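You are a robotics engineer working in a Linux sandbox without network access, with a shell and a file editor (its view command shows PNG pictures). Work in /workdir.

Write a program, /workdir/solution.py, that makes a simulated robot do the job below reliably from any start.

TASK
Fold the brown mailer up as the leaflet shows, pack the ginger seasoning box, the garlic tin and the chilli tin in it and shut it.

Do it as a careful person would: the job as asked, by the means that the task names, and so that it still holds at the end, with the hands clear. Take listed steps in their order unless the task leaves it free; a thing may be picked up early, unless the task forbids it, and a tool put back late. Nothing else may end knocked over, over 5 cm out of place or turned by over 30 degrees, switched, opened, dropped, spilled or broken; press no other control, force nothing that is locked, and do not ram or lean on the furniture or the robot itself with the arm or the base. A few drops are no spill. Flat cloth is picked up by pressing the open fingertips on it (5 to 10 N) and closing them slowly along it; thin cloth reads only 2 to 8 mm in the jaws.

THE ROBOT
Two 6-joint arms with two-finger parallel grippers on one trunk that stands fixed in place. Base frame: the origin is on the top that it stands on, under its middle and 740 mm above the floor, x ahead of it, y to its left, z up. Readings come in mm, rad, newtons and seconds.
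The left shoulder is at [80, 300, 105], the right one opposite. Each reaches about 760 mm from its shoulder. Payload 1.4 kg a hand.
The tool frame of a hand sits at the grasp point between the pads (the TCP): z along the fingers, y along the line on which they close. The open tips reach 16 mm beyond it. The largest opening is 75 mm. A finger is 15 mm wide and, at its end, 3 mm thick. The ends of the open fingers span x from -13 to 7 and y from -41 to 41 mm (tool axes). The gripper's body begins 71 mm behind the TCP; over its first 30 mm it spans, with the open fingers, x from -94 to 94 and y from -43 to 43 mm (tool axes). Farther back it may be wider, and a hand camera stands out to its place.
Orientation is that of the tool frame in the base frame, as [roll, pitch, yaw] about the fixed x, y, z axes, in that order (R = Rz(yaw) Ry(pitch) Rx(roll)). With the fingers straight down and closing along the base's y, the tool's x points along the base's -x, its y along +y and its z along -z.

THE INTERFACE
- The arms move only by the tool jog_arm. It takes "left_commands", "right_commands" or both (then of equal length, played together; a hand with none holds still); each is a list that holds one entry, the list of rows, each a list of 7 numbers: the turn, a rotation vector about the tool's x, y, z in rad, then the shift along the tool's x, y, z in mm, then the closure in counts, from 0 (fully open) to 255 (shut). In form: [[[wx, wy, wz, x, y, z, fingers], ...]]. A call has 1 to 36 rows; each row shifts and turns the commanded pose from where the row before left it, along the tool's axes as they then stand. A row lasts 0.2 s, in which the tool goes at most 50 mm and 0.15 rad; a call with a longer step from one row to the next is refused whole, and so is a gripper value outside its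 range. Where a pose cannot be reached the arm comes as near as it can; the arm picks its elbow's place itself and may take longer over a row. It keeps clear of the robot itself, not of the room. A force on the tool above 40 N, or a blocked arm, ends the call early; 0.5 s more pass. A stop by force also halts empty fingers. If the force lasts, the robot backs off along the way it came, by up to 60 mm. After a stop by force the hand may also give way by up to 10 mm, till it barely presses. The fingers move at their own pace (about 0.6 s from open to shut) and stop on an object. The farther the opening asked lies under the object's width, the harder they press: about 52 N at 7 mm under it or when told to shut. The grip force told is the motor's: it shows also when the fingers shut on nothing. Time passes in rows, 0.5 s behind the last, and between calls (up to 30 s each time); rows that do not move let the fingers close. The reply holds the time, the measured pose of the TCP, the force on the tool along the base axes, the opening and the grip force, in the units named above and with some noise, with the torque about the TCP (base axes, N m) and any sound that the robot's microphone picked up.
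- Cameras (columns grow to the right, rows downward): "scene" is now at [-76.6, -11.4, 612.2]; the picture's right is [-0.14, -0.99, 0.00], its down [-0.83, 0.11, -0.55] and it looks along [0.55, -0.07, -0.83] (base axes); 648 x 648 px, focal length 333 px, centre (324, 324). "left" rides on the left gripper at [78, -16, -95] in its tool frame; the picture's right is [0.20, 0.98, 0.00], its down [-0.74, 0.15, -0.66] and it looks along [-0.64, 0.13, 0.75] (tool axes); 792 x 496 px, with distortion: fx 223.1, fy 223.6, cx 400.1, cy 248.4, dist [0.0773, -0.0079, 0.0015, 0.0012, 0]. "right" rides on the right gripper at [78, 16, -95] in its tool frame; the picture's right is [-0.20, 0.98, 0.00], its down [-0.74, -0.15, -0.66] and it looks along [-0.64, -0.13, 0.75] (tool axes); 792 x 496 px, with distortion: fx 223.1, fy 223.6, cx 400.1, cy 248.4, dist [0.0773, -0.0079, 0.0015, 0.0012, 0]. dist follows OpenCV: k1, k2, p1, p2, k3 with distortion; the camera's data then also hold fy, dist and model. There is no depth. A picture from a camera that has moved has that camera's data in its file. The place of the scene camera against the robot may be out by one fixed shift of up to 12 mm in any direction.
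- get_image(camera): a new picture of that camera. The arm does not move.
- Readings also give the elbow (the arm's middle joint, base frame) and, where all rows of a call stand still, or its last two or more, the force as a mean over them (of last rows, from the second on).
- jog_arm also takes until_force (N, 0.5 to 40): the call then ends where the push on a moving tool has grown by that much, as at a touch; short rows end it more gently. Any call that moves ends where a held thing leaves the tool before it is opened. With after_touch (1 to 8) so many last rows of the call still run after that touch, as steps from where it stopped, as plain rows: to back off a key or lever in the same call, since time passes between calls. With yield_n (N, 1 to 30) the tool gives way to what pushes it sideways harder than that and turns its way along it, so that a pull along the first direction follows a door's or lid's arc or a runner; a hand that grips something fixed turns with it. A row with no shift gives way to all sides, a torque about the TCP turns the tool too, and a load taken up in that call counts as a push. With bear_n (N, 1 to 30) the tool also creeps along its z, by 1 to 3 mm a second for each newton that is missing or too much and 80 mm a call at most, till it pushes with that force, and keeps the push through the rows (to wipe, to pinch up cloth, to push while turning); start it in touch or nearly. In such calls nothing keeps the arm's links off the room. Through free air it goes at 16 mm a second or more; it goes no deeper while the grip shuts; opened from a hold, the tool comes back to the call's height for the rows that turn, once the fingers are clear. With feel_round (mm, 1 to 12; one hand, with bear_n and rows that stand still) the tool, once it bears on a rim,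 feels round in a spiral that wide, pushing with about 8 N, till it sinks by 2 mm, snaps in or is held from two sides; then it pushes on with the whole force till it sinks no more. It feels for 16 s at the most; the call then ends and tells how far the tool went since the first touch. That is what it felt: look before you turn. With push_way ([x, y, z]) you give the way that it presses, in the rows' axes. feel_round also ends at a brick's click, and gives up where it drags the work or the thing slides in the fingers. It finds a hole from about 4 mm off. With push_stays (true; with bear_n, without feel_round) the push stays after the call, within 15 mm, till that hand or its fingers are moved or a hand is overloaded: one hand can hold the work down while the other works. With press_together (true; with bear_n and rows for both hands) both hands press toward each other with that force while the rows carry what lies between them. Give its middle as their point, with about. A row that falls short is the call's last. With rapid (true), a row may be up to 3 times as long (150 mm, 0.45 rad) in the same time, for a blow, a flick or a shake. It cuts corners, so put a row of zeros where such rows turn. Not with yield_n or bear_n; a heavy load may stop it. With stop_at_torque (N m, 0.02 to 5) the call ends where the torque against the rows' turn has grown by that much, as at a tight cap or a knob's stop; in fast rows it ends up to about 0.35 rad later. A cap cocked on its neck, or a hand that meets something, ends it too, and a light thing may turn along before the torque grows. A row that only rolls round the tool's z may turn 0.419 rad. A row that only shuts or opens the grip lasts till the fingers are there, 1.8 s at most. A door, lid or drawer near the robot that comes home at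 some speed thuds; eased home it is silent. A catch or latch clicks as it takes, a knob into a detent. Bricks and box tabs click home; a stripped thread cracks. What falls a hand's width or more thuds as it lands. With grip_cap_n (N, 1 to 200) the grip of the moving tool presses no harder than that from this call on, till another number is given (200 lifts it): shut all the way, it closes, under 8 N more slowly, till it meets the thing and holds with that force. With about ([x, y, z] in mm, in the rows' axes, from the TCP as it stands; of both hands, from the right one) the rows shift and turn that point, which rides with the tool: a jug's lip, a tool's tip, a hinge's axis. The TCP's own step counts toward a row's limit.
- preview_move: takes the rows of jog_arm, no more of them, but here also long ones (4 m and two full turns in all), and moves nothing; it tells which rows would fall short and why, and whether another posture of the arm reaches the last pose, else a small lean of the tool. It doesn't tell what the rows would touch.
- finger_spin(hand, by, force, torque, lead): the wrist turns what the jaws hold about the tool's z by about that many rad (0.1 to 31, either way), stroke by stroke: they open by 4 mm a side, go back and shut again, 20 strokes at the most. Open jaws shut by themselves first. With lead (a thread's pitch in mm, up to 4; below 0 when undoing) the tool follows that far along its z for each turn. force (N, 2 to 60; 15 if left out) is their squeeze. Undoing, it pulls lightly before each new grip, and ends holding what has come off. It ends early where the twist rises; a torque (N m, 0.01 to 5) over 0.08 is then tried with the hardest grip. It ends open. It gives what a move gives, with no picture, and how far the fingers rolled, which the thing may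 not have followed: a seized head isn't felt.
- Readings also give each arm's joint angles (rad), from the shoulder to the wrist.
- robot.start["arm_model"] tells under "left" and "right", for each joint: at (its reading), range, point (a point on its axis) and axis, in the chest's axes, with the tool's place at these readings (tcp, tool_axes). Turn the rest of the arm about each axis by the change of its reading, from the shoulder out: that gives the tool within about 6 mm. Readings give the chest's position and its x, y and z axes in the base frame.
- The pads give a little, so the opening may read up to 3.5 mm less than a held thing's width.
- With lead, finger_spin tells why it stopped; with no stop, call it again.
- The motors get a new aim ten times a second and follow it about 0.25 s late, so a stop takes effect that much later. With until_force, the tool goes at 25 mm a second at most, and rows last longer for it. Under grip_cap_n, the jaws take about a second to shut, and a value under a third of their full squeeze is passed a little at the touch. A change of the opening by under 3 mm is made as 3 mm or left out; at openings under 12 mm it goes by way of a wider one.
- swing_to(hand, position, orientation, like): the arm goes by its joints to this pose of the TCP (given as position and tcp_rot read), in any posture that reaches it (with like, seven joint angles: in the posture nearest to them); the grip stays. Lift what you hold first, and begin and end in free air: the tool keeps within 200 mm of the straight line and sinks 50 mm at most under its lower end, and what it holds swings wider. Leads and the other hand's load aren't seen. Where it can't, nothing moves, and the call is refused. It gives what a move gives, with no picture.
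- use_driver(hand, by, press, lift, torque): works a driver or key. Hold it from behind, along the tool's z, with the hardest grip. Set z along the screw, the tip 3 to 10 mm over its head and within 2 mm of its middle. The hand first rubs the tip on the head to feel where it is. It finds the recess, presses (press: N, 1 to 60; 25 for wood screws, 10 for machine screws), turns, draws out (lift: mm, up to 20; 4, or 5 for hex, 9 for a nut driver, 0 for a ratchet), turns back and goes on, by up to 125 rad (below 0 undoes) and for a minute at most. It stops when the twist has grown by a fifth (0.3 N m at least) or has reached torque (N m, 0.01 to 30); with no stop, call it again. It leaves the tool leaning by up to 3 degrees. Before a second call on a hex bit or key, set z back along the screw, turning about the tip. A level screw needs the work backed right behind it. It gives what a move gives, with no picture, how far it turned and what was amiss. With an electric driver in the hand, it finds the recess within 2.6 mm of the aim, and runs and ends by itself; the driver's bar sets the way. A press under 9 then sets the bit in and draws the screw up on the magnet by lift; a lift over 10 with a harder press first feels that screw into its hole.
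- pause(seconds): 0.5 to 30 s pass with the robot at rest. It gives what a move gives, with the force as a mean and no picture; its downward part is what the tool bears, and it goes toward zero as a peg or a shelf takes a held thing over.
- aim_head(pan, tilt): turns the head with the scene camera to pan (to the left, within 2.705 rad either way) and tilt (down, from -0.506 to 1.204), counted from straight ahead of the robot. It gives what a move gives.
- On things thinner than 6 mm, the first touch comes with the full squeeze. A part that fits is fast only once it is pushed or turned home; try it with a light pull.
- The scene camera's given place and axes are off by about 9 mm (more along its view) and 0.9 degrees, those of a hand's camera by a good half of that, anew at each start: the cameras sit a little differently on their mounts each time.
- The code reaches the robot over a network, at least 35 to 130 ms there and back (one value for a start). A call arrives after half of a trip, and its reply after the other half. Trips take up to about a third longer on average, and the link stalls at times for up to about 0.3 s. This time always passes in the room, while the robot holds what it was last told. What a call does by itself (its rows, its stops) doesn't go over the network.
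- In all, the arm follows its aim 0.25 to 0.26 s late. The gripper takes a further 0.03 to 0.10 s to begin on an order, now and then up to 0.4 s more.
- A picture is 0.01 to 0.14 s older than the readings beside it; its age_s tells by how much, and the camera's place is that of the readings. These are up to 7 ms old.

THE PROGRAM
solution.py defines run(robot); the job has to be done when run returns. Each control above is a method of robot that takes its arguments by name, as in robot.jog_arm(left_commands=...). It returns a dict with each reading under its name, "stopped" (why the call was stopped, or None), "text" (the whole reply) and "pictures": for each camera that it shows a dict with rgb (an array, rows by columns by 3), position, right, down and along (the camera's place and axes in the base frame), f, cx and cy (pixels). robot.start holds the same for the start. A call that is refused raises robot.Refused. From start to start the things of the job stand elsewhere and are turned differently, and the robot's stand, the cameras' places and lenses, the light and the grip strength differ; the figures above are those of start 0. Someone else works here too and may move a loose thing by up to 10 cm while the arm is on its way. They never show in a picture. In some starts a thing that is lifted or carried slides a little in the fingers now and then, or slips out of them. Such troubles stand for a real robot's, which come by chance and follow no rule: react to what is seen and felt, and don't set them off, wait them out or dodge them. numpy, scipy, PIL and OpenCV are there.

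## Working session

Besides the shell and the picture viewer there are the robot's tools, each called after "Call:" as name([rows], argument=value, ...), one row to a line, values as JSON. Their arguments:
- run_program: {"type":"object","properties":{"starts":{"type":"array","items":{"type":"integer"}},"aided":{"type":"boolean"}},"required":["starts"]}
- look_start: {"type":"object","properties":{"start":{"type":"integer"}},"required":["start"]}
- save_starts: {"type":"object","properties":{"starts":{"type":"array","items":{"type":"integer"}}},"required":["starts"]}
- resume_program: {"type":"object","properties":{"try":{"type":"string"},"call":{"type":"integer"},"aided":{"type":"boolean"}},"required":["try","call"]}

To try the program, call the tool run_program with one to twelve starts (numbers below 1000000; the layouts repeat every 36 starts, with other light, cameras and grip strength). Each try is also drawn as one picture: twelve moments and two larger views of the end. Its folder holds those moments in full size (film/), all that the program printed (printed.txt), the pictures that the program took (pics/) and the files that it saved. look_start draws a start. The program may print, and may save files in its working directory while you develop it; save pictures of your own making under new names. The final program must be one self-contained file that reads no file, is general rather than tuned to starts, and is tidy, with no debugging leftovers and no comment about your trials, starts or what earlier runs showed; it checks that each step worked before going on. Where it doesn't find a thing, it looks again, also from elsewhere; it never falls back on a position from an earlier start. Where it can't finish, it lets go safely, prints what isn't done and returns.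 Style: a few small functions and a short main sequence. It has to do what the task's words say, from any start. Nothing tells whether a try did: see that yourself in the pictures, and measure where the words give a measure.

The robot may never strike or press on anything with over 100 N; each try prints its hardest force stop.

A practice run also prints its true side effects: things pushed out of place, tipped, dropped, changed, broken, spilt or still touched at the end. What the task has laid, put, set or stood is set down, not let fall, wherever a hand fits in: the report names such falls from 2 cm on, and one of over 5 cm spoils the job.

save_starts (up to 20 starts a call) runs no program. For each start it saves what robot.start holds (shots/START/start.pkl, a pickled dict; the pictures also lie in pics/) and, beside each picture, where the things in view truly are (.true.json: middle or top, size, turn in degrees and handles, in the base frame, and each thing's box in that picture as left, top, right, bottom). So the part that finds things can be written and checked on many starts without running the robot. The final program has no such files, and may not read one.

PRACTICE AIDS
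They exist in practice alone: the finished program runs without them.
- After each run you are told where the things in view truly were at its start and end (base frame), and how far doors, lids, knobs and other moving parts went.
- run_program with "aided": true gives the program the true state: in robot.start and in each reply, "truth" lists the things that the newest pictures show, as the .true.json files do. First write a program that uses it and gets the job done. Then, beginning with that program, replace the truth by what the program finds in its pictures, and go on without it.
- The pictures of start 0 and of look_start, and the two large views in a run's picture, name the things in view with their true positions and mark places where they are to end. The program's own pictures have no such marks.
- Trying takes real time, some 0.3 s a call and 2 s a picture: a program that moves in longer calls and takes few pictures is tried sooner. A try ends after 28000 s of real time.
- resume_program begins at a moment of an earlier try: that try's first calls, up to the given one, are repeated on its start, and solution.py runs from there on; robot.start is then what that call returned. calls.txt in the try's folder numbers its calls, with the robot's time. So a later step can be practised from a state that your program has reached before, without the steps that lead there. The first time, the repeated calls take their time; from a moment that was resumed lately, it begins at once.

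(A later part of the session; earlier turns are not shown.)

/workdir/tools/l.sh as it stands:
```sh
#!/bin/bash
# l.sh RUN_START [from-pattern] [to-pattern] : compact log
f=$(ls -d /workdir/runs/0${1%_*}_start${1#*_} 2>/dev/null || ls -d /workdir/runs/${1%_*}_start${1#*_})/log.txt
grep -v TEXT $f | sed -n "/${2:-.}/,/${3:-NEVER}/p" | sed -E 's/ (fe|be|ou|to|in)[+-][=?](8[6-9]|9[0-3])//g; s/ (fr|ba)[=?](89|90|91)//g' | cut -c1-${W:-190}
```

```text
truly, parts that move: brown mailer right front ear turns from 90 (shut) to 0 (open) degrees: -0 at the start, -0 to 165.3 on the way, 89.5 at the end; brown mailer front wall turns from 90 (shut) to 0 (open) degrees: 0 at the start, 0 to 106.4 on the way, 89.5 at the end; brown mailer right outer wall turns from 90 (shut) to 0 (open) degrees: -0 at the start, -0 to 90.4 on the way, 89.6 at the end; brown mailer left front ear turns from 90 (shut) to 0 (open) degrees: -0 at the start, -0 to 144.6 on the way, 89.5 at the end; brown mailer left outer wall turns from 90 (shut) to 0 (open) degrees: -0 at the start, -0 to 90.4 on the way, 89.6 at the end; brown mailer right back ear turns from 90 (shut) to 0 (open) degrees: 0 at the start, -16 to 143 on the way, 89.5 at the end; brown mailer back wall turns from 90 (shut) to 0 (open) degrees: -0 at the start, -0.1 to 150.2 on the way, 91.1 at the end; brown mailer left inner wall turns from 90 (shut) to 0 (open) degrees: 0 at the start, -0.1 to 107.3 on the way, 90.1 at the end
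#403 Trouble at pack garlic - the garlic does not show in the box
#418 Trouble at pack garlic - the garlic is not where it was
#429 Trouble at pack garlic - the mailer does not look as it should
#437 Trouble at pack garlic - the mailer does not look as it should
#445 Trouble at pack garlic - the mailer does not look as it should
FAILED pack_garlic 445 pack garlic and what comes after it

start 115: the program ran to its end; ended at 860 s after 563 calls; force stops 2, the hardest at 40 N; side effects: none; picture: runs/053_start115/film.png
truly, at the start (base frame, mm): brown mailer middle [241.0, 238.0, 2.0], turned 100.0 degrees; ginger seasoning box middle [335.0, 596.0, 17.0], turned 103.0 degrees; brown mailer inside top [237.0, 237.0, 3.0], turned 100.0 degrees; garlic tin middle [248.0, 576.0, 17.0], turned 103.0 degrees; chilli tin middle [160.0, 555.0, 17.0], turned 103.0 degrees; brown mailer front wall middle [328.0, 253.0, 2.0], turned to 0.0 degrees (shut 90.0, open 0.0); brown mailer right front ear middle [306.0, 371.0, 2.0], turned to -0.0 degrees (shut 90.0, open 0.0); brown mailer left front ear middle [348.0, 135.0, 2.0], turned to -0.0 degrees (shut 90.0, open 0.0); brown mailer right outer wall middle [219.0, 366.0, 2.0], turned to -0.0 degrees (shut 90.0, open 0.0); brown mailer left outer wall middle [264.0, 110.0, 2.0], turned to -0.0 degrees (shut 90.0, open 0.0); brown mailer right inner wall middle [206.0, 434.0, 2.0], turned to 0.0 degrees (shut 90.0, open 0.0); brown mailer back wall middle [154.0, 222.0, 2.0], turned to -0.0 degrees (shut 90.0, open 0.0); brown mailer left wall top middle [270.0, 75.0, 2.0], turned to 0.0 degrees (shut 90.0, open 0.0); brown mailer left inner wall middle [276.0, 42.0, 2.0], turned to 0.0 degrees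 (shut 90.0, open 0.0); brown mailer left back ear middle [177.0, 104.0, 2.0], turned to 0.0 degrees (shut 90.0, open 0.0); white prep board middle [248.0, 576.0, 4.0], turned 103.0 degrees
truly, at the end (base frame, mm): brown mailer left wall top middle [269.0, 126.0, 65.0], turned to 88.1 degrees (shut 90.0, open 0.0); brown mailer right wall top middle [270.0, -64.0, 65.0], turned to 89.4 degrees (shut 90.0, open 0.0); brown mailer left outer wall middle [269.0, 130.0, 33.0], turned to 89.6 degrees (shut 90.0, open 0.0); brown mailer left inner wall middle [269.0, 122.0, 34.0], turned to 91.2 degrees (shut 90.0, open 0.0); brown mailer left lid wing middle [270.0, 117.0, 39.0], turned to 91.8 degrees (shut 90.0, open 0.0); brown mailer right outer wall middle [270.0, -68.0, 33.0], turned to 89.6 degrees (shut 90.0, open 0.0); brown mailer right inner wall middle [270.0, -60.0, 34.0], turned to 90.0 degrees (shut 90.0, open 0.0); brown mailer right lid wing middle [271.0, -55.0, 39.0], turned to 93.5 degrees (shut 90.0, open 0.0); brown mailer lid middle [270.0, 31.0, 62.0], turned to 91.2 degrees (shut 90.0, open 0.0); brown mailer front wall middle [213.0, 31.0, 33.0], turned to 89.2 degrees (shut 90.0, open 0.0); brown mailer tuck flap middle [216.0, 31.0, 32.0], turned to 88.4 degrees (shut 90.0, open 0.0); brown mailer back wall middle [326.0, 31.0, 33.0], turned to 91.1 degrees (shut 90.0, open 0.0); white prep board middle [248.0, 576.0, 4.0], turned 103.0 degrees; mailer leaflet middle [-161.0, 238.0, 133.0], turned 93.0 degrees
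truly, parts that move: brown mailer front wall turns from 90 (shut) to 0 (open) degrees: 0 at the start, 0 to 123.7 on the way, 89.2 at the end; brown mailer right front ear turns from 90 (shut) to 0 (open) degrees: -0 at the start, -0 to 161.7 on the way, 89.5 at the end; brown mailer left front ear turns from 90 (shut) to 0 (open) degrees: -0 at the start, -0 to 150.3 on the way, 89.5 at the end; brown mailer right outer wall turns from 90 (shut) to 0 (open) degrees: -0 at the start, -0 to 90.4 on the way, 89.6 at the end; brown mailer left outer wall turns from 90 (shut) to 0 (open) degrees: -0 at the start, -0 to 90.4 on the way, 89.6 at the end; brown mailer right inner wall turns from 90 (shut) to 0 (open) degrees: 0 at the start, -0.1 to 106.8 on the way, 90 at the end; brown mailer back wall turns from 90 (shut) to 0 (open) degrees: -0 at the start, -0.1 to 149.9 on the way, 91.1 at the end; brown mailer left wall top turns from 90 (shut) to 0 (open) degrees: 0 at the start, -0.2 to 98.7 on the way, 88.1 at the end
DONE 859

start 122: the program ran to its end; ended at 946 s after 637 calls; force stops 2, the hardest at 40 N; side effects: none; picture: runs/053_start122/film.png
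truly, at the start (base frame, mm): brown mailer middle [259.0, -182.0, 2.0], turned 58.0 degrees; ginger seasoning box middle [112.0, 122.0, 17.0], turned -87.0 degrees; brown mailer inside top [256.0, -180.0, 3.0], turned 58.0 degrees; garlic tin middle [202.0, 127.0, 17.0], turned -87.0 degrees; chilli tin middle [292.0, 132.0, 17.0], turned -87.0 degrees; brown mailer front wall middle [333.0, -229.0, 2.0], turned to 0.0 degrees (shut 90.0, open 0.0); brown mailer left front ear middle [268.0, -330.0, 2.0], turned to -0.0 degrees (shut 90.0, open 0.0); brown mailer right front ear middle [397.0, -127.0, 2.0], turned to -0.0 degrees (shut 90.0, open 0.0); brown mailer left outer wall middle [190.0, -292.0, 2.0], turned to -0.0 degrees (shut 90.0, open 0.0); brown mailer left wall top middle [171.0, -321.0, 2.0], turned to 0.0 degrees (shut 90.0, open 0.0); brown mailer right outer wall middle [329.0, -72.0, 2.0], turned to -0.0 degrees (shut 90.0, open 0.0); brown mailer left inner wall middle [153.0, -350.0, 2.0], turned to 0.0 degrees (shut 90.0, open 0.0); brown mailer right wall top middle [347.0, -43.0, 2.0], turned to 0.0 degrees (shut 90.0, open 0.0); white prep board middle [202.0, 127.0, 4.0], turned -87.0 degrees; brown mailer back wall middle [185.0, -135.0, 2.0], turned to -0.0 degrees (shut 90.0, open 0.0); brown mailer left back ear middle [122.0, -237.0, 2.0], turned to 0.0 degrees (shut 90.0, open 0.0)
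truly, at the end (base frame, mm): brown mailer right wall top middle [268.0, -147.0, 65.0], turned to 89.7 degrees (shut 90.0, open 0.0); brown mailer right outer wall middle [268.0, -150.0, 33.0], turned to 89.6 degrees (shut 90.0, open 0.0); brown mailer right lid wing middle [269.0, -137.0, 39.0], turned to 93.7 degrees (shut 90.0, open 0.0); brown mailer right inner wall middle [268.0, -143.0, 34.0], turned to 89.7 degrees (shut 90.0, open 0.0); brown mailer lid middle [269.0, -51.0, 62.0], turned to 91.2 degrees (shut 90.0, open 0.0); brown mailer front wall middle [212.0, -51.0, 33.0], turned to 89.2 degrees (shut 90.0, open 0.0); brown mailer tuck flap middle [215.0, -51.0, 32.0], turned to 88.4 degrees (shut 90.0, open 0.0); brown mailer back wall middle [325.0, -52.0, 33.0], turned to 91.1 degrees (shut 90.0, open 0.0); brown mailer left wall top middle [269.0, 44.0, 65.0], turned to 89.4 degrees (shut 90.0, open 0.0); brown mailer left lid wing middle [270.0, 35.0, 39.0], turned to 92.6 degrees (shut 90.0, open 0.0); brown mailer left inner wall middle [269.0, 40.0, 34.0], turned to 90.0 degrees (shut 90.0, open 0.0); brown mailer left outer wall middle [269.0, 47.0, 33.0], turned to 89.6 degrees (shut 90.0, open 0.0); white prep board middle [225.0, 135.0, 4.0], turned -89.0 degrees
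truly, parts that move: brown mailer front wall turns from 90 (shut) to 0 (open) degrees: 0 at the start, 0 to 123.2 on the way, 89.2 at the end; brown mailer left front ear turns from 90 (shut) to 0 (open) degrees: -0 at the start, -0 to 153.6 on the way, 89.5 at the end; brown mailer right front ear turns from 90 (shut) to 0 (open) degrees: -0 at the start, -0 to 151.9 on the way, 89.5 at the end; brown mailer left outer wall turns from 90 (shut) to 0 (open) degrees: -0 at the start, -0 to 90.4 on the way, 89.6 at the end; brown mailer left wall top turns from 90 (shut) to 0 (open) degrees: 0 at the start, 0 to 97.9 on the way, 89.4 at the end; brown mailer right outer wall turns from 90 (shut) to 0 (open) degrees: -0 at the start, -0 to 90.4 on the way, 89.6 at the end; brown mailer left inner wall turns from 90 (shut) to 0 (open) degrees: 0 at the start, -0.1 to 110.5 on the way, 90 at the end; brown mailer right wall top turns from 90 (shut) to 0 (open) degrees: 0 at the start, -0.2 to 99.2 on the way, 89.7 at the end
DONE 946

start 124: the program ran to its end; ended at 958 s after 609 calls; force stops 1, the hardest at 40 N; side effects: none; picture: runs/053_start124/film.png
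truly, at the start (base frame, mm): brown mailer middle [214.0, -196.0, 2.0], turned 117.0 degrees; ginger seasoning box middle [216.0, 158.0, 17.0], turned 92.0 degrees; brown mailer inside top [210.0, -198.0, 3.0], turned 117.0 degrees; garlic tin middle [126.0, 155.0, 17.0], turned 92.0 degrees; chilli tin middle [36.0, 152.0, 17.0], turned 92.0 degrees; brown mailer left front ear middle [345.0, -265.0, 2.0], turned to -0.0 degrees (shut 90.0, open 0.0); brown mailer left wall top middle [288.0, -344.0, 2.0], turned to 0.0 degrees (shut 90.0, open 0.0); brown mailer left inner wall middle [303.0, -374.0, 2.0], turned to 0.0 degrees (shut 90.0, open 0.0); brown mailer left outer wall middle [272.0, -312.0, 2.0], turned to -0.0 degrees (shut 90.0, open 0.0); brown mailer front wall middle [292.0, -157.0, 2.0], turned to 0.0 degrees (shut 90.0, open 0.0); brown mailer left back ear middle [190.0, -342.0, 2.0], turned to 0.0 degrees (shut 90.0, open 0.0); brown mailer back wall middle [135.0, -236.0, 2.0], turned to -0.0 degrees (shut 90.0, open 0.0); brown mailer right front ear middle [237.0, -50.0, 2.0], turned to -0.0 degrees (shut 90.0, open 0.0); white prep board middle [126.0, 155.0, 4.0], turned 92.0 degrees; brown mailer right outer wall middle [155.0, -80.0, 2.0], turned to -0.0 degrees (shut 90.0, open 0.0); brown mailer lid middle [58.0, -274.0, 2.0], turned to -0.0 degrees (shut 90.0, open 0.0)
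truly, at the end (base frame, mm): brown mailer right wall top middle [263.0, -122.0, 65.0], turned to 89.9 degrees (shut 90.0, open 0.0); brown mailer right outer wall middle [263.0, -126.0, 33.0], turned to 89.6 degrees (shut 90.0, open 0.0); brown mailer right lid wing middle [263.0, -113.0, 40.0], turned to 92.8 degrees (shut 90.0, open 0.0); brown mailer right inner wall middle [263.0, -119.0, 34.0], turned to 89.4 degrees (shut 90.0, open 0.0); brown mailer lid middle [262.0, -27.0, 63.0], turned to 90.3 degrees (shut 90.0, open 0.0); brown mailer tuck flap middle [208.0, -28.0, 34.0], turned to 89.3 degrees (shut 90.0, open 0.0); brown mailer front wall middle [205.0, -28.0, 33.0], turned to 89.2 degrees (shut 90.0, open 0.0); brown mailer back wall middle [318.0, -27.0, 33.0], turned to 91.1 degrees (shut 90.0, open 0.0); brown mailer left lid wing middle [262.0, 59.0, 40.0], turned to 92.7 degrees (shut 90.0, open 0.0); brown mailer left wall top middle [261.0, 68.0, 65.0], turned to 89.3 degrees (shut 90.0, open 0.0); brown mailer left inner wall middle [261.0, 64.0, 34.0], turned to 90.0 degrees (shut 90.0, open 0.0); brown mailer left outer wall middle [261.0, 71.0, 33.0], turned to 89.6 degrees (shut 90.0, open 0.0); white prep board middle [139.0, 158.0, 4.0], turned 90.0 degrees
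truly, parts that move: brown mailer left front ear turns from 90 (shut) to 0 (open) degrees: -0 at the start, -0 to 150.6 on the way, 89.5 at the end; brown mailer left wall top turns from 90 (shut) to 0 (open) degrees: 0 at the start, -0.1 to 98.3 on the way, 89.3 at the end; brown mailer left inner wall turns from 90 (shut) to 0 (open) degrees: 0 at the start, -0.1 to 110.4 on the way, 90 at the end; brown mailer left outer wall turns from 90 (shut) to 0 (open) degrees: -0 at the start, -0 to 90.4 on the way, 89.6 at the end; brown mailer front wall turns from 90 (shut) to 0 (open) degrees: 0 at the start, 0 to 115.1 on the way, 89.2 at the end; brown mailer left back ear turns from 90 (shut) to 0 (open) degrees: 0 at the start, -27.9 to 146 on the way, 89.5 at the end; brown mailer back wall turns from 90 (shut) to 0 (open) degrees: -0 at the start, -0.1 to 148.2 on the way, 91.1 at the end; brown mailer right front ear turns from 90 (shut) to 0 (open) degrees: -0 at the start, -0 to 156.4 on the way, 89.5 at the end
DONE 958

start 127: the program ran to its end; ended at 886 s after 562 calls; force stops 0; side effects: none; picture: runs/053_start127/film.png
truly, at the start (base frame, mm): brown mailer middle [203.0, 148.0, 2.0], turned 99.0 degrees; ginger seasoning box middle [249.0, 517.0, 17.0], turned 73.0 degrees; brown mailer inside top [199.0, 147.0, 3.0], turned 99.0 degrees; garlic tin middle [163.0, 543.0, 17.0], turned 73.0 degrees; chilli tin middle [77.0, 570.0, 17.0], turned 73.0 degrees; brown mailer right front ear middle [269.0, 281.0, 2.0], turned to -0.0 degrees (shut 90.0, open 0.0); brown mailer front wall middle [290.0, 162.0, 2.0], turned to 0.0 degrees (shut 90.0, open 0.0); brown mailer right outer wall middle [182.0, 276.0, 2.0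], turned to -0.0 degrees (shut 90.0, open 0.0); brown mailer right wall top middle [177.0, 311.0, 2.0], turned to 0.0 degrees (shut 90.0, open 0.0); brown mailer right inner wall middle [171.0, 345.0, 2.0], turned to 0.0 degrees (shut 90.0, open 0.0); brown mailer left front ear middle [308.0, 44.0, 2.0], turned to -0.0 degrees (shut 90.0, open 0.0); brown mailer left inner wall middle [236.0, -48.0, 2.0], turned to 0.0 degrees (shut 90.0, open 0.0); brown mailer right back ear middle [98.0, 252.0, 2.0], turned to 0.0 degrees (shut 90.0, open 0.0); brown mailer back wall middle [116.0, 134.0, 2.0], turned to -0.0 degrees (shut 90.0, open 0.0); brown mailer left outer wall middle [224.0, 20.0, 2.0], turned to -0.0 degrees (shut 90.0, open 0.0); brown mailer left wall top middle [230.0, -15.0, 2.0], turned to 0.0 degrees (shut 90.0, open 0.0)
truly, at the end (base frame, mm): brown mailer left wall top middle [271.0, 122.0, 65.0], turned to 88.2 degrees (shut 90.0, open 0.0); brown mailer right wall top middle [270.0, -69.0, 65.0], turned to 90.5 degrees (shut 90.0, open 0.0); brown mailer left outer wall middle [272.0, 125.0, 33.0], turned to 89.6 degrees (shut 90.0, open 0.0); brown mailer right outer wall middle [270.0, -72.0, 33.0], turned to 89.6 degrees (shut 90.0, open 0.0); brown mailer left inner wall middle [271.0, 118.0, 34.0], turned to 91.2 degrees (shut 90.0, open 0.0); brown mailer left lid wing middle [272.0, 112.0, 39.0], turned to 94.2 degrees (shut 90.0, open 0.0); brown mailer right inner wall middle [270.0, -65.0, 34.0], turned to 88.9 degrees (shut 90.0, open 0.0); brown mailer right lid wing middle [271.0, -60.0, 39.0], turned to 92.5 degrees (shut 90.0, open 0.0); brown mailer lid middle [271.0, 26.0, 62.0], turned to 91.1 degrees (shut 90.0, open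 0.0); brown mailer front wall middle [214.0, 27.0, 33.0], turned to 89.2 degrees (shut 90.0, open 0.0); brown mailer tuck flap middle [217.0, 27.0, 32.0], turned to 88.5 degrees (shut 90.0, open 0.0); white prep board middle [163.0, 544.0, 4.0], turned 73.0 degrees; brown mailer back wall middle [326.0, 26.0, 33.0], turned to 91.2 degrees (shut 90.0, open 0.0); mailer leaflet middle [-183.0, 293.0, 133.0], turned 74.0 degrees
truly, parts that move: brown mailer right front ear turns from 90 (shut) to 0 (open) degrees: -0 at the start, -0 to 159.9 on the way, 89.5 at the end; brown mailer front wall turns from 90 (shut) to 0 (open) degrees: 0 at the start, 0 to 121.5 on the way, 89.2 at the end; brown mailer right outer wall turns from 90 (shut) to 0 (open) degrees: -0 at the start, -0 to 90.4 on the way, 89.6 at the end; brown mailer right wall top turns from 90 (shut) to 0 (open) degrees: 0 at the start, 0 to 99.3 on the way, 90.5 at the end; brown mailer right inner wall turns from 90 (shut) to 0 (open) degrees: 0 at the start, 0 to 108.4 on the way, 88.9 at the end; brown mailer left front ear turns from 90 (shut) to 0 (open) degrees: -0 at the start, -0 to 152.1 on the way, 89.5 at the end; brown mailer left inner wall turns from 90 (shut) to 0 (open) degrees: 0 at the start, -0.1 to 108.5 on the way, 91.2 at the end; brown mailer right back ear turns from 90 (shut) to 0 (open) degrees: 0 at the start, -23.7 to 152.6 on the way, 89.5 at the end
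DONE 886

start 131: the program ran to its end; ended at 920 s after 605 calls; force stops 2, the hardest at 52 N; side effects: none; picture: runs/053_start131/film.png
truly, at the start (base frame, mm): brown mailer middle [229.0, 201.0, 2.0], turned 77.0 degrees; ginger seasoning box middle [222.0, 558.0, 17.0], turned 84.0 degrees; brown mailer inside top [225.0, 202.0, 3.0], turned 77.0 degrees; garlic tin middle [133.0, 567.0, 17.0], turned 84.0 degrees; chilli tin middle [43.0, 577.0, 17.0], turned 84.0 degrees; brown mailer right front ear middle [340.0, 298.0, 2.0], turned to -0.0 degrees (shut 90.0, open 0.0); brown mailer front wall middle [314.0, 181.0, 2.0], turned to -0.0 degrees (shut 90.0, open 0.0); brown mailer right outer wall middle [258.0, 327.0, 2.0], turned to -0.0 degrees (shut 90.0, open 0.0); brown mailer right wall top middle [266.0, 361.0, 2.0], turned to 0.0 degrees (shut 90.0, open 0.0); brown mailer right inner wall middle [273.0, 395.0, 2.0], turned to 0.0 degrees (shut 90.0, open 0.0); brown mailer right back ear middle [171.0, 337.0, 2.0], turned to 0.0 degrees (shut 90.0, open 0.0); brown mailer left front ear middle [286.0, 64.0, 2.0], turned to -0.0 degrees (shut 90.0, open 0.0); brown mailer back wall middle [143.0, 220.0, 2.0], turned to -0.0 degrees (shut 90.0, open 0.0); brown mailer left outer wall middle [200.0, 74.0, 2.0], turned to -0.0 degrees (shut 90.0, open 0.0); brown mailer right lid wing middle [83.0, 347.0, 2.0], turned to 0.0 degrees (shut 90.0, open 0.0); brown mailer left wall top middle [192.0, 40.0, 2.0], turned to 0.0 degrees (shut 90.0, open 0.0)
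truly, at the end (base frame, mm): brown mailer middle [221.0, 323.0, 2.0], turned -36.0 degrees; ginger seasoning box middle [235.0, 328.0, 12.0], turned 55.0 degrees; brown mailer inside top [224.0, 327.0, 3.0], turned -36.0 degrees; garlic tin middle [289.0, 311.0, 12.0], turned -17.0 degrees; chilli tin middle [205.0, 372.0, 12.0], turned -4.0 degrees; brown mailer tuck flap middle [223.0, 326.0, 172.0], turned to 76.2 degrees (shut 90.0, open 0.0); brown mailer right lid wing middle [303.0, 290.0, 113.0], turned to 92.4 degrees (shut 90.0, open 0.0); brown mailer lid middle [247.0, 359.0, 118.0], turned to 12.1 degrees (shut 90.0, open 0.0); brown mailer right wall top middle [299.0, 268.0, 65.0], turned to 89.2 degrees (shut 90.0, open 0.0); brown mailer left lid wing middle [163.0, 390.0, 113.0], turned to 92.0 degrees (shut 90.0, open 0.0); brown mailer right inner wall middle [296.0, 270.0, 34.0], turned to 90.1 degrees (shut 90.0, open 0.0); brown mailer right outer wall middle [302.0, 266.0, 33.0], turned to 89.6 degrees (shut 90.0, open 0.0); brown mailer right front ear middle [280.0, 242.0, 32.0], turned to 89.5 degrees (shut 90.0, open 0.0); brown mailer back wall middle [254.0, 369.0, 33.0], turned to 90.8 degrees (shut 90.0, open 0.0); brown mailer front wall middle [188.0, 277.0, 33.0], turned to 89.5 degrees (shut 90.0, open 0.0); brown mailer left wall top middle [144.0, 379.0, 65.0], turned to 88.1 degrees (shut 90.0, open 0.0)
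truly, parts that move: brown mailer right front ear turns from 90 (shut) to 0 (open) degrees: -0 at the start, -0 to 160.6 on the way, 89.5 at the end; brown mailer front wall turns from 90 (shut) to 0 (open) degrees: -0 at the start, -0 to 107.7 on the way, 89.5 at the end; brown mailer right outer wall turns from 90 (shut) to 0 (open) degrees: -0 at the start, -0 to 90.4 on the way, 89.6 at the end; brown mailer right wall top turns from 90 (shut) to 0 (open) degrees: 0 at the start, -0.2 to 98.9 on the way, 89.2 at the end; brown mailer right inner wall turns from 90 (shut) to 0 (open) degrees: 0 at the start, -0.1 to 110.2 on the way, 90.1 at the end; brown mailer right back ear turns from 90 (shut) to 0 (open) degrees: 0 at the start, -13.3 to 142.5 on the way, 89.5 at the end; brown mailer left front ear turns from 90 (shut) to 0 (open) degrees: -0 at the start, -0 to 146.8 on the way, 89.5 at the end; brown mailer back wall turns from 90 (shut) to 0 (open) degrees: -0 at the start, -0.2 to 148.5 on the way, 90.8 at the end
#532 Trouble at shut - the mailer does not look as it should
#540 Trouble at shut - the mailer does not look as it should
#582 Trouble at shut - the mailer does not look as it should
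#590 Trouble at shut - the mailer does not look as it should
#598 Trouble at shut - the mailer does not look as it should
FAILED shut 598 shut and what comes after it

start 135: the program ran to its end; ended at 963 s after 640 calls; force stops 0; side effects: none; picture: runs/053_start135/film.png
truly, at the start (base frame, mm): brown mailer middle [271.0, -280.0, 2.0], turned 118.0 degrees; ginger seasoning box middle [323.0, 103.0, 17.0], turned 75.0 degrees; brown mailer inside top [267.0, -282.0, 3.0], turned 118.0 degrees; garlic tin middle [236.0, 126.0, 17.0], turned 75.0 degrees; chilli tin middle [149.0, 149.0, 17.0], turned 75.0 degrees; brown mailer left front ear middle [404.0, -344.0, 2.0], turned to -0.0 degrees (shut 90.0, open 0.0); brown mailer front wall middle [348.0, -238.0, 2.0], turned to 0.0 degrees (shut 90.0, open 0.0); brown mailer left outer wall middle [332.0, -394.0, 2.0], turned to -0.0 degrees (shut 90.0, open 0.0); brown mailer left wall top middle [349.0, -425.0, 2.0], turned to 0.0 degrees (shut 90.0, open 0.0); brown mailer left inner wall middle [365.0, -455.0, 2.0], turned to 0.0 degrees (shut 90.0, open 0.0); brown mailer right front ear middle [290.0, -133.0, 2.0], turned to -0.0 degrees (shut 90.0, open 0.0); brown mailer left back ear middle [251.0, -427.0, 2.0], turned to 0.0 degrees (shut 90.0, open 0.0); brown mailer back wall middle [193.0, -322.0, 2.0], turned to -0.0 degrees (shut 90.0, open 0.0); white prep board middle [236.0, 126.0, 4.0], turned 75.0 degrees; brown mailer right outer wall middle [209.0, -165.0, 2.0], turned to -0.0 degrees (shut 90.0, open 0.0); brown mailer right wall top middle [192.0, -135.0, 2.0], turned to 0.0 degrees (shut 90.0, open 0.0)
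truly, at the end (base frame, mm): brown mailer right wall top middle [272.0, -181.0, 65.0], turned to 90.3 degrees (shut 90.0, open 0.0); brown mailer right outer wall middle [272.0, -185.0, 33.0], turned to 89.6 degrees (shut 90.0, open 0.0); brown mailer right lid wing middle [273.0, -172.0, 39.0], turned to 93.3 degrees (shut 90.0, open 0.0); brown mailer right inner wall middle [272.0, -177.0, 34.0], turned to 89.1 degrees (shut 90.0, open 0.0); brown mailer lid middle [273.0, -86.0, 62.0], turned to 91.2 degrees (shut 90.0, open 0.0); brown mailer front wall middle [216.0, -85.0, 33.0], turned to 89.2 degrees (shut 90.0, open 0.0); brown mailer tuck flap middle [219.0, -85.0, 32.0], turned to 88.4 degrees (shut 90.0, open 0.0); brown mailer back wall middle [329.0, -87.0, 33.0], turned to 91.1 degrees (shut 90.0, open 0.0); brown mailer left wall top middle [274.0, 9.0, 65.0], turned to 89.5 degrees (shut 90.0, open 0.0); brown mailer left lid wing middle [275.0, -1.0, 39.0], turned to 94.4 degrees (shut 90.0, open 0.0); brown mailer left inner wall middle [274.0, 5.0, 34.0], turned to 89.9 degrees (shut 90.0, open 0.0); brown mailer left outer wall middle [274.0, 12.0, 33.0], turned to 89.6 degrees (shut 90.0, open 0.0); white prep board middle [240.0, 148.0, 4.0], turned 75.0 degrees; mailer leaflet middle [-166.0, -240.0, 133.0], turned 86.0 degrees
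truly, parts that move: brown mailer left front ear turns from 90 (shut) to 0 (open) degrees: -0 at the start, -0 to 158.7 on the way, 89.5 at the end; brown mailer front wall turns from 90 (shut) to 0 (open) degrees: 0 at the start, 0 to 107.1 on the way, 89.2 at the end; brown mailer left outer wall turns from 90 (shut) to 0 (open) degrees: -0 at the start, -0 to 90.4 on the way, 89.6 at the end; brown mailer left wall top turns from 90 (shut) to 0 (open) degrees: 0 at the start, -0.2 to 98.7 on the way, 89.5 at the end; brown mailer left inner wall turns from 90 (shut) to 0 (open) degrees: 0 at the start, -0.2 to 108.3 on the way, 89.9 at the end; brown mailer right front ear turns from 90 (shut) to 0 (open) degrees: -0 at the start, -0 to 160.6 on the way, 89.5 at the end; brown mailer left back ear turns from 90 (shut) to 0 (open) degrees: 0 at the start, -28 to 144.4 on the way, 89.5 at the end; brown mailer back wall turns from 90 (shut) to 0 (open) degrees: -0 at the start, -0.2 to 148.3 on the way, 91.1 at the end
DONE 963

start 139: the program ran to its end; ended at 1071 s after 705 calls; force stops 1, the hardest at 44 N; side effects: none; picture: runs/053_start139/film.png
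truly, at the start (base frame, mm): brown mailer middle [238.0, 214.0, 2.0], turned 86.0 degrees; ginger seasoning box middle [166.0, 572.0, 17.0], turned 116.0 degrees; brown mailer inside top [234.0, 215.0, 3.0], turned 86.0 degrees; garlic tin middle [85.0, 533.0, 17.0], turned 116.0 degrees; chilli tin middle [4.0, 493.0, 17.0], turned 116.0 degrees; brown mailer right front ear middle [333.0, 328.0, 2.0], turned to -0.0 degrees (shut 90.0, open 0.0); brown mailer front wall middle [326.0, 208.0, 2.0], turned to -0.0 degrees (shut 90.0, open 0.0); brown mailer right outer wall middle [247.0, 344.0, 2.0], turned to -0.0 degrees (shut 90.0, open 0.0); brown mailer right wall top middle [250.0, 379.0, 2.0], turned to 0.0 degrees (shut 90.0, open 0.0); brown mailer right inner wall middle [252.0, 413.0, 2.0], turned to 0.0 degrees (shut 90.0, open 0.0); brown mailer left front ear middle [317.0, 89.0, 2.0], turned to -0.0 degrees (shut 90.0, open 0.0); brown mailer back wall middle [150.0, 220.0, 2.0], turned to -0.0 degrees (shut 90.0, open 0.0); brown mailer left outer wall middle [230.0, 85.0, 2.0], turned to -0.0 degrees (shut 90.0, open 0.0); brown mailer left wall top middle [227.0, 50.0, 2.0], turned to 0.0 degrees (shut 90.0, open 0.0); brown mailer left back ear middle [144.0, 101.0, 2.0], turned to 0.0 degrees (shut 90.0, open 0.0); brown mailer left inner wall middle [225.0, 16.0, 2.0], turned to 0.0 degrees (shut 90.0, open 0.0)
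truly, at the end (base frame, mm): brown mailer middle [167.0, 15.0, 2.0], turned -79.0 degrees; ginger seasoning box middle [170.0, 16.0, 12.0], turned 11.0 degrees; brown mailer inside top [171.0, 16.0, 3.0], turned -79.0 degrees; garlic tin middle [179.0, -34.0, 12.0], turned -45.0 degrees; chilli tin middle [161.0, 69.0, 12.0], turned -70.0 degrees; brown mailer left lid wing middle [178.0, 103.0, 118.0], turned to 95.8 degrees (shut 90.0, open 0.0); brown mailer right lid wing middle [210.0, -64.0, 118.0], turned to 91.7 degrees (shut 90.0, open 0.0); brown mailer tuck flap middle [185.0, 19.0, 182.0], turned to 68.5 degrees (shut 90.0, open 0.0); brown mailer left wall top middle [149.0, 108.0, 65.0], turned to 88.8 degrees (shut 90.0, open 0.0); brown mailer lid middle [216.0, 25.0, 119.0], turned to 3.8 degrees (shut 90.0, open 0.0); brown mailer right wall top middle [185.0, -78.0, 65.0], turned to 88.6 degrees (shut 90.0, open 0.0); brown mailer left outer wall middle [148.0, 112.0, 33.0], turned to 89.6 degrees (shut 90.0, open 0.0); brown mailer left inner wall middle [149.0, 105.0, 34.0], turned to 90.5 degrees (shut 90.0, open 0.0); brown mailer right outer wall middle [186.0, -82.0, 33.0], turned to 89.6 degrees (shut 90.0, open 0.0); brown mailer right inner wall middle [185.0, -75.0, 34.0], turned to 90.7 degrees (shut 90.0, open 0.0); brown mailer back wall middle [222.0, 26.0, 33.0], turned to 91.2 degrees (shut 90.0, open 0.0)
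truly, parts that move: brown mailer right front ear turns from 90 (shut) to 0 (open) degrees: -0 at the start, -0 to 149 on the way, 89.5 at the end; brown mailer front wall turns from 90 (shut) to 0 (open) degrees: -0 at the start, -0 to 114.3 on the way, 89.7 at the end; brown mailer right outer wall turns from 90 (shut) to 0 (open) degrees: -0 at the start, -0 to 90.4 on the way, 89.6 at the end; brown mailer right wall top turns from 90 (shut) to 0 (open) degrees: 0 at the start, -0.1 to 99.6 on the way, 88.6 at the end; brown mailer right inner wall turns from 90 (shut) to 0 (open) degrees: 0 at the start, 0 to 109.6 on the way, 90.7 at the end; brown mailer left front ear turns from 90 (shut) to 0 (open) degrees: -0 at the start, -0 to 144.5 on the way, 89.5 at the end; brown mailer back wall turns from 90 (shut) to 0 (open) degrees: -0 at the start, -0.2 to 148.3 on the way, 91.2 at the end; brown mailer left outer wall turns from 90 (shut) to 0 (open) degrees: -0 at the start, -0 to 90.4 on the way, 89.6 at the end
#402 Trouble at pack garlic - the garlic is not in the hand
#570 Trouble at shut - the mailer does not look as it should
#603 Trouble at shut - the mailer does not look as it should
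#635 Trouble at shut - the mailer does not look as it should
#667 Trouble at shut - the mailer does not look as it should
#700 Trouble at shut - the mailer does not look as it should
FAILED shut 700 shut and what comes after it

start 141: the program ran to its end; ended at 917 s after 555 calls; force stops 0; side effects: none; picture: runs/053_start141/film.png
truly, at the start (base frame, mm): brown mailer middle [225.0, 160.0, 2.0], turned 56.0 degrees; ginger seasoning box middle [228.0, 547.0, 17.0], turned 103.0 degrees; brown mailer inside top [222.0, 162.0, 3.0], turned 56.0 degrees; garlic tin middle [140.0, 526.0, 17.0], turned 103.0 degrees; chilli tin middle [52.0, 506.0, 17.0], turned 103.0 degrees; brown mailer right inner wall middle [338.0, 324.0, 2.0], turned to 0.0 degrees (shut 90.0, open 0.0); brown mailer right wall top middle [318.0, 296.0, 2.0], turned to 0.0 degrees (shut 90.0, open 0.0); brown mailer right front ear middle [364.0, 210.0, 2.0], turned to -0.0 degrees (shut 90.0, open 0.0); brown mailer right outer wall middle [299.0, 267.0, 2.0], turned to -0.0 degrees (shut 90.0, open 0.0); brown mailer right back ear middle [221.0, 308.0, 2.0], turned to 0.0 degrees (shut 90.0, open 0.0); brown mailer front wall middle [298.0, 111.0, 2.0], turned to 0.0 degrees (shut 90.0, open 0.0); brown mailer back wall middle [152.0, 210.0, 2.0], turned to -0.0 degrees (shut 90.0, open 0.0); brown mailer lid middle [81.0, 258.0, 2.0], turned to -0.0 degrees (shut 90.0, open 0.0); brown mailer left front ear middle [229.0, 12.0, 2.0], turned to -0.0 degrees (shut 90.0, open 0.0); white prep board middle [140.0, 526.0, 4.0], turned 103.0 degrees; brown mailer left outer wall middle [152.0, 53.0, 2.0], turned to -0.0 degrees (shut 90.0, open 0.0)
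truly, at the end (base frame, mm): brown mailer left wall top middle [269.0, 128.0, 65.0], turned to 89.0 degrees (shut 90.0, open 0.0); brown mailer right wall top middle [270.0, -62.0, 65.0], turned to 90.4 degrees (shut 90.0, open 0.0); brown mailer left outer wall middle [269.0, 132.0, 33.0], turned to 89.6 degrees (shut 90.0, open 0.0); brown mailer left inner wall middle [269.0, 124.0, 34.0], turned to 90.4 degrees (shut 90.0, open 0.0); brown mailer left lid wing middle [270.0, 119.0, 39.0], turned to 93.1 degrees (shut 90.0, open 0.0); brown mailer right outer wall middle [270.0, -66.0, 33.0], turned to 89.6 degrees (shut 90.0, open 0.0); brown mailer right inner wall middle [270.0, -58.0, 34.0], turned to 88.9 degrees (shut 90.0, open 0.0); brown mailer right lid wing middle [271.0, -53.0, 39.0], turned to 92.8 degrees (shut 90.0, open 0.0); brown mailer lid middle [270.0, 33.0, 62.0], turned to 91.2 degrees (shut 90.0, open 0.0); white prep board middle [140.0, 526.0, 4.0], turned 103.0 degrees; brown mailer front wall middle [213.0, 33.0, 33.0], turned to 89.2 degrees (shut 90.0, open 0.0); brown mailer tuck flap middle [216.0, 33.0, 32.0], turned to 88.4 degrees (shut 90.0, open 0.0); brown mailer back wall middle [325.0, 33.0, 33.0], turned to 91.1 degrees (shut 90.0, open 0.0)
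truly, parts that move: brown mailer right inner wall turns from 90 (shut) to 0 (open) degrees: 0 at the start, 0 to 107.9 on the way, 88.9 at the end; brown mailer right wall top turns from 90 (shut) to 0 (open) degrees: 0 at the start, -0.1 to 99.5 on the way, 90.4 at the end; brown mailer right front ear turns from 90 (shut) to 0 (open) degrees: -0 at the start, -0 to 154.1 on the way, 89.5 at the end; brown mailer right outer wall turns from 90 (shut) to 0 (open) degrees: -0 at the start, -0 to 90.5 on the way, 89.6 at the end; brown mailer right back ear turns from 90 (shut) to 0 (open) degrees: 0 at the start, -15.5 to 148.4 on the way, 89.5 at the end; brown mailer front wall turns from 90 (shut) to 0 (open) degrees: 0 at the start, 0 to 120.2 on the way, 89.2 at the end; brown mailer back wall turns from 90 (shut) to 0 (open) degrees: -0 at the start, -0.3 to 149.7 on the way, 91.1 at the end; brown mailer lid turns from 90 (shut) to 0 (open) degrees: -0 at the start, -19.5 to 91.2 on the way, 91.2 at the end
DONE 916

start 142: the program ran to its end; ended at 200 s after 209 calls; force stops 0; side effects: none; picture: runs/053_start142/film.png
truly, at the start (base frame, mm): brown mailer middle [225.0, 177.0, 2.0], turned 88.0 degrees; ginger seasoning box middle [220.0, 508.0, 17.0], turned 23.0 degrees; brown mailer inside top [221.0, 177.0, 3.0], turned 88.0 degrees; garlic tin middle [185.0, 591.0, 17.0], turned 23.0 degrees; chilli tin middle [151.0, 674.0, 17.0], turned 23.0 degrees; brown mailer right front ear middle [316.0, 293.0, 2.0], turned to -0.0 degrees (shut 90.0, open 0.0); brown mailer front wall middle [312.0, 173.0, 2.0], turned to 0.0 degrees (shut 90.0, open 0.0); brown mailer right outer wall middle [230.0, 307.0, 2.0],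 turned to -0.0 degrees (shut 90.0, open 0.0); brown mailer right wall top middle [231.0, 342.0, 2.0], turned to 0.0 degrees (shut 90.0, open 0.0); brown mailer right inner wall middle [233.0, 376.0, 2.0], turned to 0.0 degrees (shut 90.0, open 0.0); brown mailer right back ear middle [143.0, 300.0, 2.0], turned to 0.0 degrees (shut 90.0, open 0.0); brown mailer left front ear middle [306.0, 53.0, 2.0], turned to -0.0 degrees (shut 90.0, open 0.0); brown mailer back wall middle [137.0, 180.0, 2.0], turned to -0.0 degrees (shut 90.0, open 0.0); brown mailer left outer wall middle [219.0, 47.0, 2.0], turned to -0.0 degrees (shut 90.0, open 0.0); brown mailer left inner wall middle [217.0, -22.0, 2.0], turned to 0.0 degrees (shut 90.0, open 0.0); brown mailer left wall top middle [218.0, 12.0, 2.0], turned to 0.0 degrees (shut 90.0, open 0.0)
truly, at the end (base frame, mm): brown mailer middle [225.0, 177.0, 2.0], turned 88.0 degrees; ginger seasoning box middle [220.0, 508.0, 17.0], turned 23.0 degrees; brown mailer inside top [221.0, 177.0, 3.0], turned 88.0 degrees; garlic tin middle [185.0, 591.0, 17.0], turned 23.0 degrees; chilli tin middle [151.0, 674.0, 17.0], turned 23.0 degrees; brown mailer right front ear middle [316.0, 293.0, 2.0], turned to -0.0 degrees (shut 90.0, open 0.0); brown mailer right outer wall middle [230.0, 307.0, 2.0], turned to -0.0 degrees (shut 90.0, open 0.0); brown mailer right wall top middle [231.0, 342.0, 2.0], turned to 0.0 degrees (shut 90.0, open 0.0); brown mailer right inner wall middle [233.0, 376.0, 2.0], turned to 0.0 degrees (shut 90.0, open 0.0); brown mailer front wall middle [312.0, 173.0, 2.0], turned to 0.0 degrees (shut 90.0, open 0.0); brown mailer right back ear middle [143.0, 300.0, 2.0], turned to 0.0 degrees (shut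 90.0, open 0.0); brown mailer back wall middle [137.0, 180.0, 2.0], turned to -0.0 degrees (shut 90.0, open 0.0); brown mailer right lid wing middle [54.0, 294.0, 2.0], turned to 0.0 degrees (shut 90.0, open 0.0); brown mailer left front ear middle [306.0, 53.0, 2.0], turned to -0.0 degrees (shut 90.0, open 0.0); brown mailer left outer wall middle [219.0, 47.0, 2.0], turned to -0.0 degrees (shut 90.0, open 0.0); brown mailer lid middle [50.0, 184.0, 2.0], turned to -0.0 degrees (shut 90.0, open 0.0)
truly, parts that move: brown mailer right front ear turns from 90 (shut) to 0 (open) degrees: -0 at the start, -0 to -0 on the way, -0 at the end; brown mailer front wall turns from 90 (shut) to 0 (open) degrees: 0 at the start, 0 to 0 on the way, 0 at the end; brown mailer right outer wall turns from 90 (shut) to 0 (open) degrees: -0 at the start, -0 to -0 on the way, -0 at the end; brown mailer right wall top turns from 90 (shut) to 0 (open) degrees: 0 at the start, 0 to 0 on the way, 0 at the end; brown mailer right inner wall turns from 90 (shut) to 0 (open) degrees: 0 at the start, 0 to 0 on the way, 0 at the end; brown mailer right back ear turns from 90 (shut) to 0 (open) degrees: 0 at the start, 0 to 0 on the way, 0 at the end; brown mailer left front ear turns from 90 (shut) to 0 (open) degrees: -0 at the start, -0 to -0 on the way, -0 at the end; brown mailer back wall turns from 90 (shut) to 0 (open) degrees: -0 at the start, -0 to -0 on the way, -0 at the end
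#66 Trouble at make_room - the garlic is not to be seen
#100 Trouble at make_room - the garlic is not to be seen
#134 Trouble at make_room - the garlic is not to be seen
#168 Trouble at make_room - the garlic is not to be seen
#202 Trouble at make_room - the garlic is not to be seen
FAILED make_room 202 make_room and what comes after it
```

```bash
cd /workdir; cp lib.py /tmp/lib_053.py
W=170 tools/l.sh 53_131 'MARK line_up' 'Trouble' | tail -32; echo; W=170 tools/l.sh 53_139 'MARK line_up' 'Trouble' | tail -24
```

```text
#496 t=786 MARK line_up | T(260,-35,2)179 tu=61 wi+=93 wi-?93
#497 hold_front R(203,-21,39) e(-2,1,-1) F(-2,-4,1) g3  | T(255,32,2)181 tu=61 wi+=93 wi-=93
#498 hold_front R(201,-22,38) e(3,16,10) F(1,0,15) g3  | T(255,32,2)181 tu=61 wi+=93 wi-=93
#499 t=791 LOOK s25 0.70 d(4,1,0) fe+:98/90 fe-:83/90 be-:83/90 in-:97/91 | T(255,32,2)181 tu=61 wi+=93 wi-=93
#500 t=791 LOOK s120 0.71 d(4,1,0) fe+:98/90 fe-:83/90 be-:83/90 in-:97/91 | T(255,32,2)181 tu=61 wi+=93 wi-=93
#501 t=791 LOOK s25 0.69 d(4,0,0) fr:90/90 ba:88/91 li:6/1 fe+:98/90 fe-:83/90 be-:83/90 in-:98/91 | T(255,32,2)181 tu=61 wi+=93 wi-=93
#502 release_front R(205,-14,130) e(2,6,-1) F(-1,-1,-1) g39  | T(253,33,2)181 tu=61 wi+=93 wi-=92
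#506 t=799 LOOK s25 0.74 d(4,1,0) fr:89/90 fe+:98/90 fe-:82/90 be-:83/90 in-:98/91 | T(253,33,2)181 tu=61 wi+=93 wi-=92
#507 t=799 LOOK s120 0.73 d(4,0,0) fr:89/90 fe+:97/90 fe-:82/90 be-:83/90 in-:98/91 | T(253,33,2)181 tu=61 wi+=93 wi-=92
#508 t=799 LOOK s25 0.74 d(4,1,0) fr:89/90 ba:91/91 li:1/1 fe+:97/90 fe-:82/90 be-:83/90 in-:98/91 | T(253,33,2)181 tu=61 wi+=93 wi-=92
#508 t=799 MARK shut | T(253,33,2)181 tu=61 wi+=93 wi-=92
#511 hold_rim R(258,-102,169) e(-1,0,-1) F(0,1,2) g0  | T(253,33,2)181 tu=61 wi+=93 wi-=92
#512 hold_rim R(256,-63,70) e(-2,-1,-1) F(0,0,0) g0  | T(253,33,2)181 tu=61 wi+=93 wi-=92
#513 hold_rim R(258,-62,70) e(-1,0,-1) F(2,0,0) g0  | T(253,33,2)181 tu=61 wi+=93 wi-=92
#514 hold_rim R(258,-77,45) e(-1,1,0) F(0,-1,1) g0  | T(253,33,2)181 tu=61 wi+=93 wi-=92
#515 t=810 LOOK s25 0.71 d(4,1,0) fe+:97/90 fe-:82/90 be-:82/90 in-:98/91 | T(253,33,2)181 tu=61 wi+=93 wi-=92
#516 t=810 LOOK s120 0.72 d(4,1,0) fe+:97/90 fe-:82/90 be-:83/90 in-:98/91 | T(253,33,2)181 tu=61 wi+=93 wi-=92
#517 t=810 LOOK s25 0.74 d(4,1,0) fr:89/90 ba:90/91 li:2/1 fe+:97/90 fe-:82/90 be-:82/90 in-:98/91 | T(253,33,2)181 tu=61 wi+=93 wi-=92
#520 press_lid L(332,35,204) e(-4,-1,3) F(-2,1,-3) g0  | T(253,33,2)181 tu=61 wi+=93 wi-=92
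#522 press_lid L(221,33,101) e(-2,-1,12) F(-2,4,27) g0  | T(175,23,2)191 li=14 tu=72 wi+=93 wi-=92
#523 press_lid L(266,33,196) e(2,-1,2) F(-2,1,-1) g0  | T(171,20,2)192 li=3 tu=69 wi+=93 wi-=92
#528 t=831 LOOK s25 0.39 d(70,17,-1) li:57/3 tu:59/69 fe+:97/90 fe-:83/90 | T(171,20,2)192 li=3 tu=69 wi+=93 wi-=92
#530 t=831 LOOK s120 0.35 d(53,11,-4) li:30/3 tu:55/69 fe+:96/90 fe-:83/90 be-:83/90 in-:97/91 | T(171,20,2)192 li=3 tu=69 wi+=93 wi-=92
#532 t=831 LOOK s25 0.39 d(70,16,0) fr:53/90 ba:92/91 li:67/3 tu:54/69 fe+:97/90 be-:83/90 | T(171,20,2)192 li=3 tu=69 wi+=93 wi-=92
#532 t=831 PRINT Trouble at shut - the mailer does not look as it should | T(171,20,2)192 li=3 tu=69 wi+=93 wi-=92

#539 t=880 MARK line_up | T(255,-36,2)180 tu=60 wi+=92 wi-?96
#540 hold_front R(203,-25,39) e(1,-3,-1) F(-1,-2,-1) g3  | T(255,28,2)180 tu?60 wi+=92 wi-=96
#541 hold_front R(201,-26,36) e(6,13,9) F(1,-4,13) g3  | T(255,28,2)180 tu?60 wi+=92 wi-=96
#542 t=886 LOOK s25 0.72 d(2,-3,0) fe-:83/90 in-:98/90 | T(255,28,2)180 tu?60 wi+=92 wi-=96
#543 t=886 LOOK s120 0.75 d(2,-1,0) fe-:83/90 in-:98/90 | T(255,28,2)180 tu?60 wi+=92 wi-=96
#544 t=886 LOOK s25 0.76 d(2,-1,0) fr:89/90 ba:95/91 li:-4/1 fe-:83/90 in-:98/90 | T(255,28,2)180 tu?60 wi+=92 wi-=96
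#545 release_front R(204,-19,131) e(4,6,1) F(-1,-1,-1) g40  | T(255,27,2)180 tu=60 wi+=92 wi-=96
#549 t=894 LOOK s25 0.85 d(2,-1,0) fr:88/90 fe-:83/90 in-:98/90 | T(255,27,2)180 tu=60 wi+=92 wi-=96
#549 t=894 MARK shut | T(255,27,2)180 tu=60 wi+=92 wi-=96
#552 hold_rim R(258,-113,170) e(1,-3,-1) F(1,0,1) g0  | T(255,27,2)180 tu=60 wi+=92 wi-=96
#553 hold_rim R(258,-71,70) e(0,-1,-1) F(1,-1,1) g0  | T(255,27,2)180 tu=60 wi+=92 wi-=96
#554 hold_rim R(257,-85,46) e(0,0,0) F(0,0,0) g0  | T(255,27,2)180 tu=60 wi+=92 wi-=96
#555 t=903 LOOK s25 0.85 d(2,-1,0) fe-:83/90 in-:99/90 | T(255,27,2)180 tu=60 wi+=92 wi-=96
#558 press_lid L(334,25,199) e(0,-1,-2) F(-1,2,-2) g0  | T(255,27,2)180 tu=60 wi+=92 wi-=96
#560 press_lid L(217,25,101) e(-1,-2,12) F(-2,4,27) g0  | T(171,18,2)191 li=15 tu=72 wi+=92 wi-=96
#561 press_lid L(262,24,195) e(3,-2,0) F(-2,1,-2) g0  | T(167,15,2)191 li=4 tu=68 wi+=92 wi-=96
#566 t=923 LOOK s25 0.37 d(64,12,-2) li:69/4 tu:56/68 ou+:84/90 in-:97/90 | T(167,15,2)191 li=4 tu=68 wi+=92 wi-=96
#568 t=923 LOOK s120 0.38 d(63,13,-1) li:73/4 tu:59/68 in-:97/90 | T(167,15,2)191 li=4 tu=68 wi+=92 wi-=96
#570 t=923 LOOK s25 0.38 d(61,11,-1) fr:50/90 ba:91/91 li:74/4 tu:59/68 in-:97/90 | T(167,15,2)191 li=4 tu=68 wi+=92 wi-=96
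#570 t=923 PRINT Trouble at shut - the mailer does not look as it should | T(167,15,2)191 li=4 tu=68 wi+=92 wi-=96
```

```bash
cd /workdir && for s in 111 115 122 124 127 135 141; do W=120 tools/l.sh 53_$s 'MARK shut' 'press_lid' | grep -E "hold_rim|LOOK" | sed -n '2,$p' | grep -E "hold_rim|LOOK s25" | cut -d'|' -f1,2 | sed -E 's/ (li|tu|wi.)[=?][-0-9]+//g; s/ (fe|be|in|ou|to)[+-]:[0-9\/]+//g' | tr '\n' ' ' | cut -c1-330; echo; done; python3 tools/v.py -c 200 200 480 420 -k 2 -n 3 53_131:508,515 53_141:$(grep -A12 'MARK shut' runs/053_start141/log.txt | grep LOOK | head -1 | cut -d' ' -f1 | tr -d '#')
```

```text
#542 hold_rim R(266,-69,69) e(-1,0,-2) F(1,-1,1) g0  | T(267,25,2)179 #543 hold_rim R(266,-69,61) e(-2,14,14) F(1,-6,19) g0  | T(267,25,2)179 #544 t=836 LOOK s25 0.77 d(2,2,0) wi+:86/94 | T(267,25,2)179 

#526 hold_rim R(271,-64,71) e(-1,0,0) F(-1,0,0) g0  | T(270,30,2)180 #527 hold_rim R(270,-65,62) e(-2,14,16) F(0,-3,17) g0  | T(270,30,2)180 #528 t=795 LOOK s25 0.80 d(2,1,0) | T(270,30,2)180 

#565 hold_rim R(267,-69,70) e(-2,-1,-1) F(-1,0,1) g0  | T(268,28,2)180 #566 hold_rim R(268,-68,69) e(-1,0,-1) F(-2,-1,-1) g0  | T(268,28,2)180 #567 hold_rim R(269,-68,70) e(0,0,-1) F(2,0,-1) g0  | T(268,28,2)180 #568 hold_rim R(267,-71,61) e(-2,12,15) F(-1,-2,11) g0  | T(268,28,2)180 #569 t=834 LOOK s25 0.81 d(1,-1,0) | T(268,28

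#553 hold_rim R(262,-66,70) e(1,2,-1) F(1,-1,1) g0  | T(261,27,2)180 #554 hold_rim R(262,-67,70) e(1,1,-1) F(0,-1,0) g0  | T(261,27,2)180 #555 hold_rim R(261,-67,64) e(-1,15,18) F(1,-4,17) g0  | T(261,27,2)180 #556 t=860 LOOK s25 0.86 d(0,0,0) | T(261,27,2)180 

#525 hold_rim R(273,-69,69) e(0,-1,-2) F(-2,-1,0) g0  | T(271,26,2)179 #526 hold_rim R(271,-69,63) e(-2,14,16) F(0,-2,17) g0  | T(271,26,2)179 #527 t=820 LOOK s25 0.77 d(3,2,0) | T(271,26,2)179 

#577 hold_rim R(266,-66,69) e(-1,1,-2) F(0,-1,0) g0  | T(270,26,2)180 #578 hold_rim R(267,-67,69) e(0,0,-2) F(1,0,0) g0  | T(270,26,2)180 #579 hold_rim R(270,-66,71) e(2,1,0) F(-2,0,-1) g0  | T(270,26,2)180 #580 hold_rim R(270,-67,70) e(2,0,-1) F(0,0,1) g0  | T(270,26,2)180 #581 hold_rim R(268,-67,66) e(0,14,19) F(1,-4,15) g0  |

#519 hold_rim R(272,-63,70) e(1,0,-1) F(0,-1,1) g0  | T(270,31,2)180 #520 hold_rim R(271,-63,64) e(-1,14,18) F(0,-8,18) g0  | T(270,31,2)180 #521 t=850 LOOK s25 0.81 d(1,2,0) | T(270,31,2)180 
```

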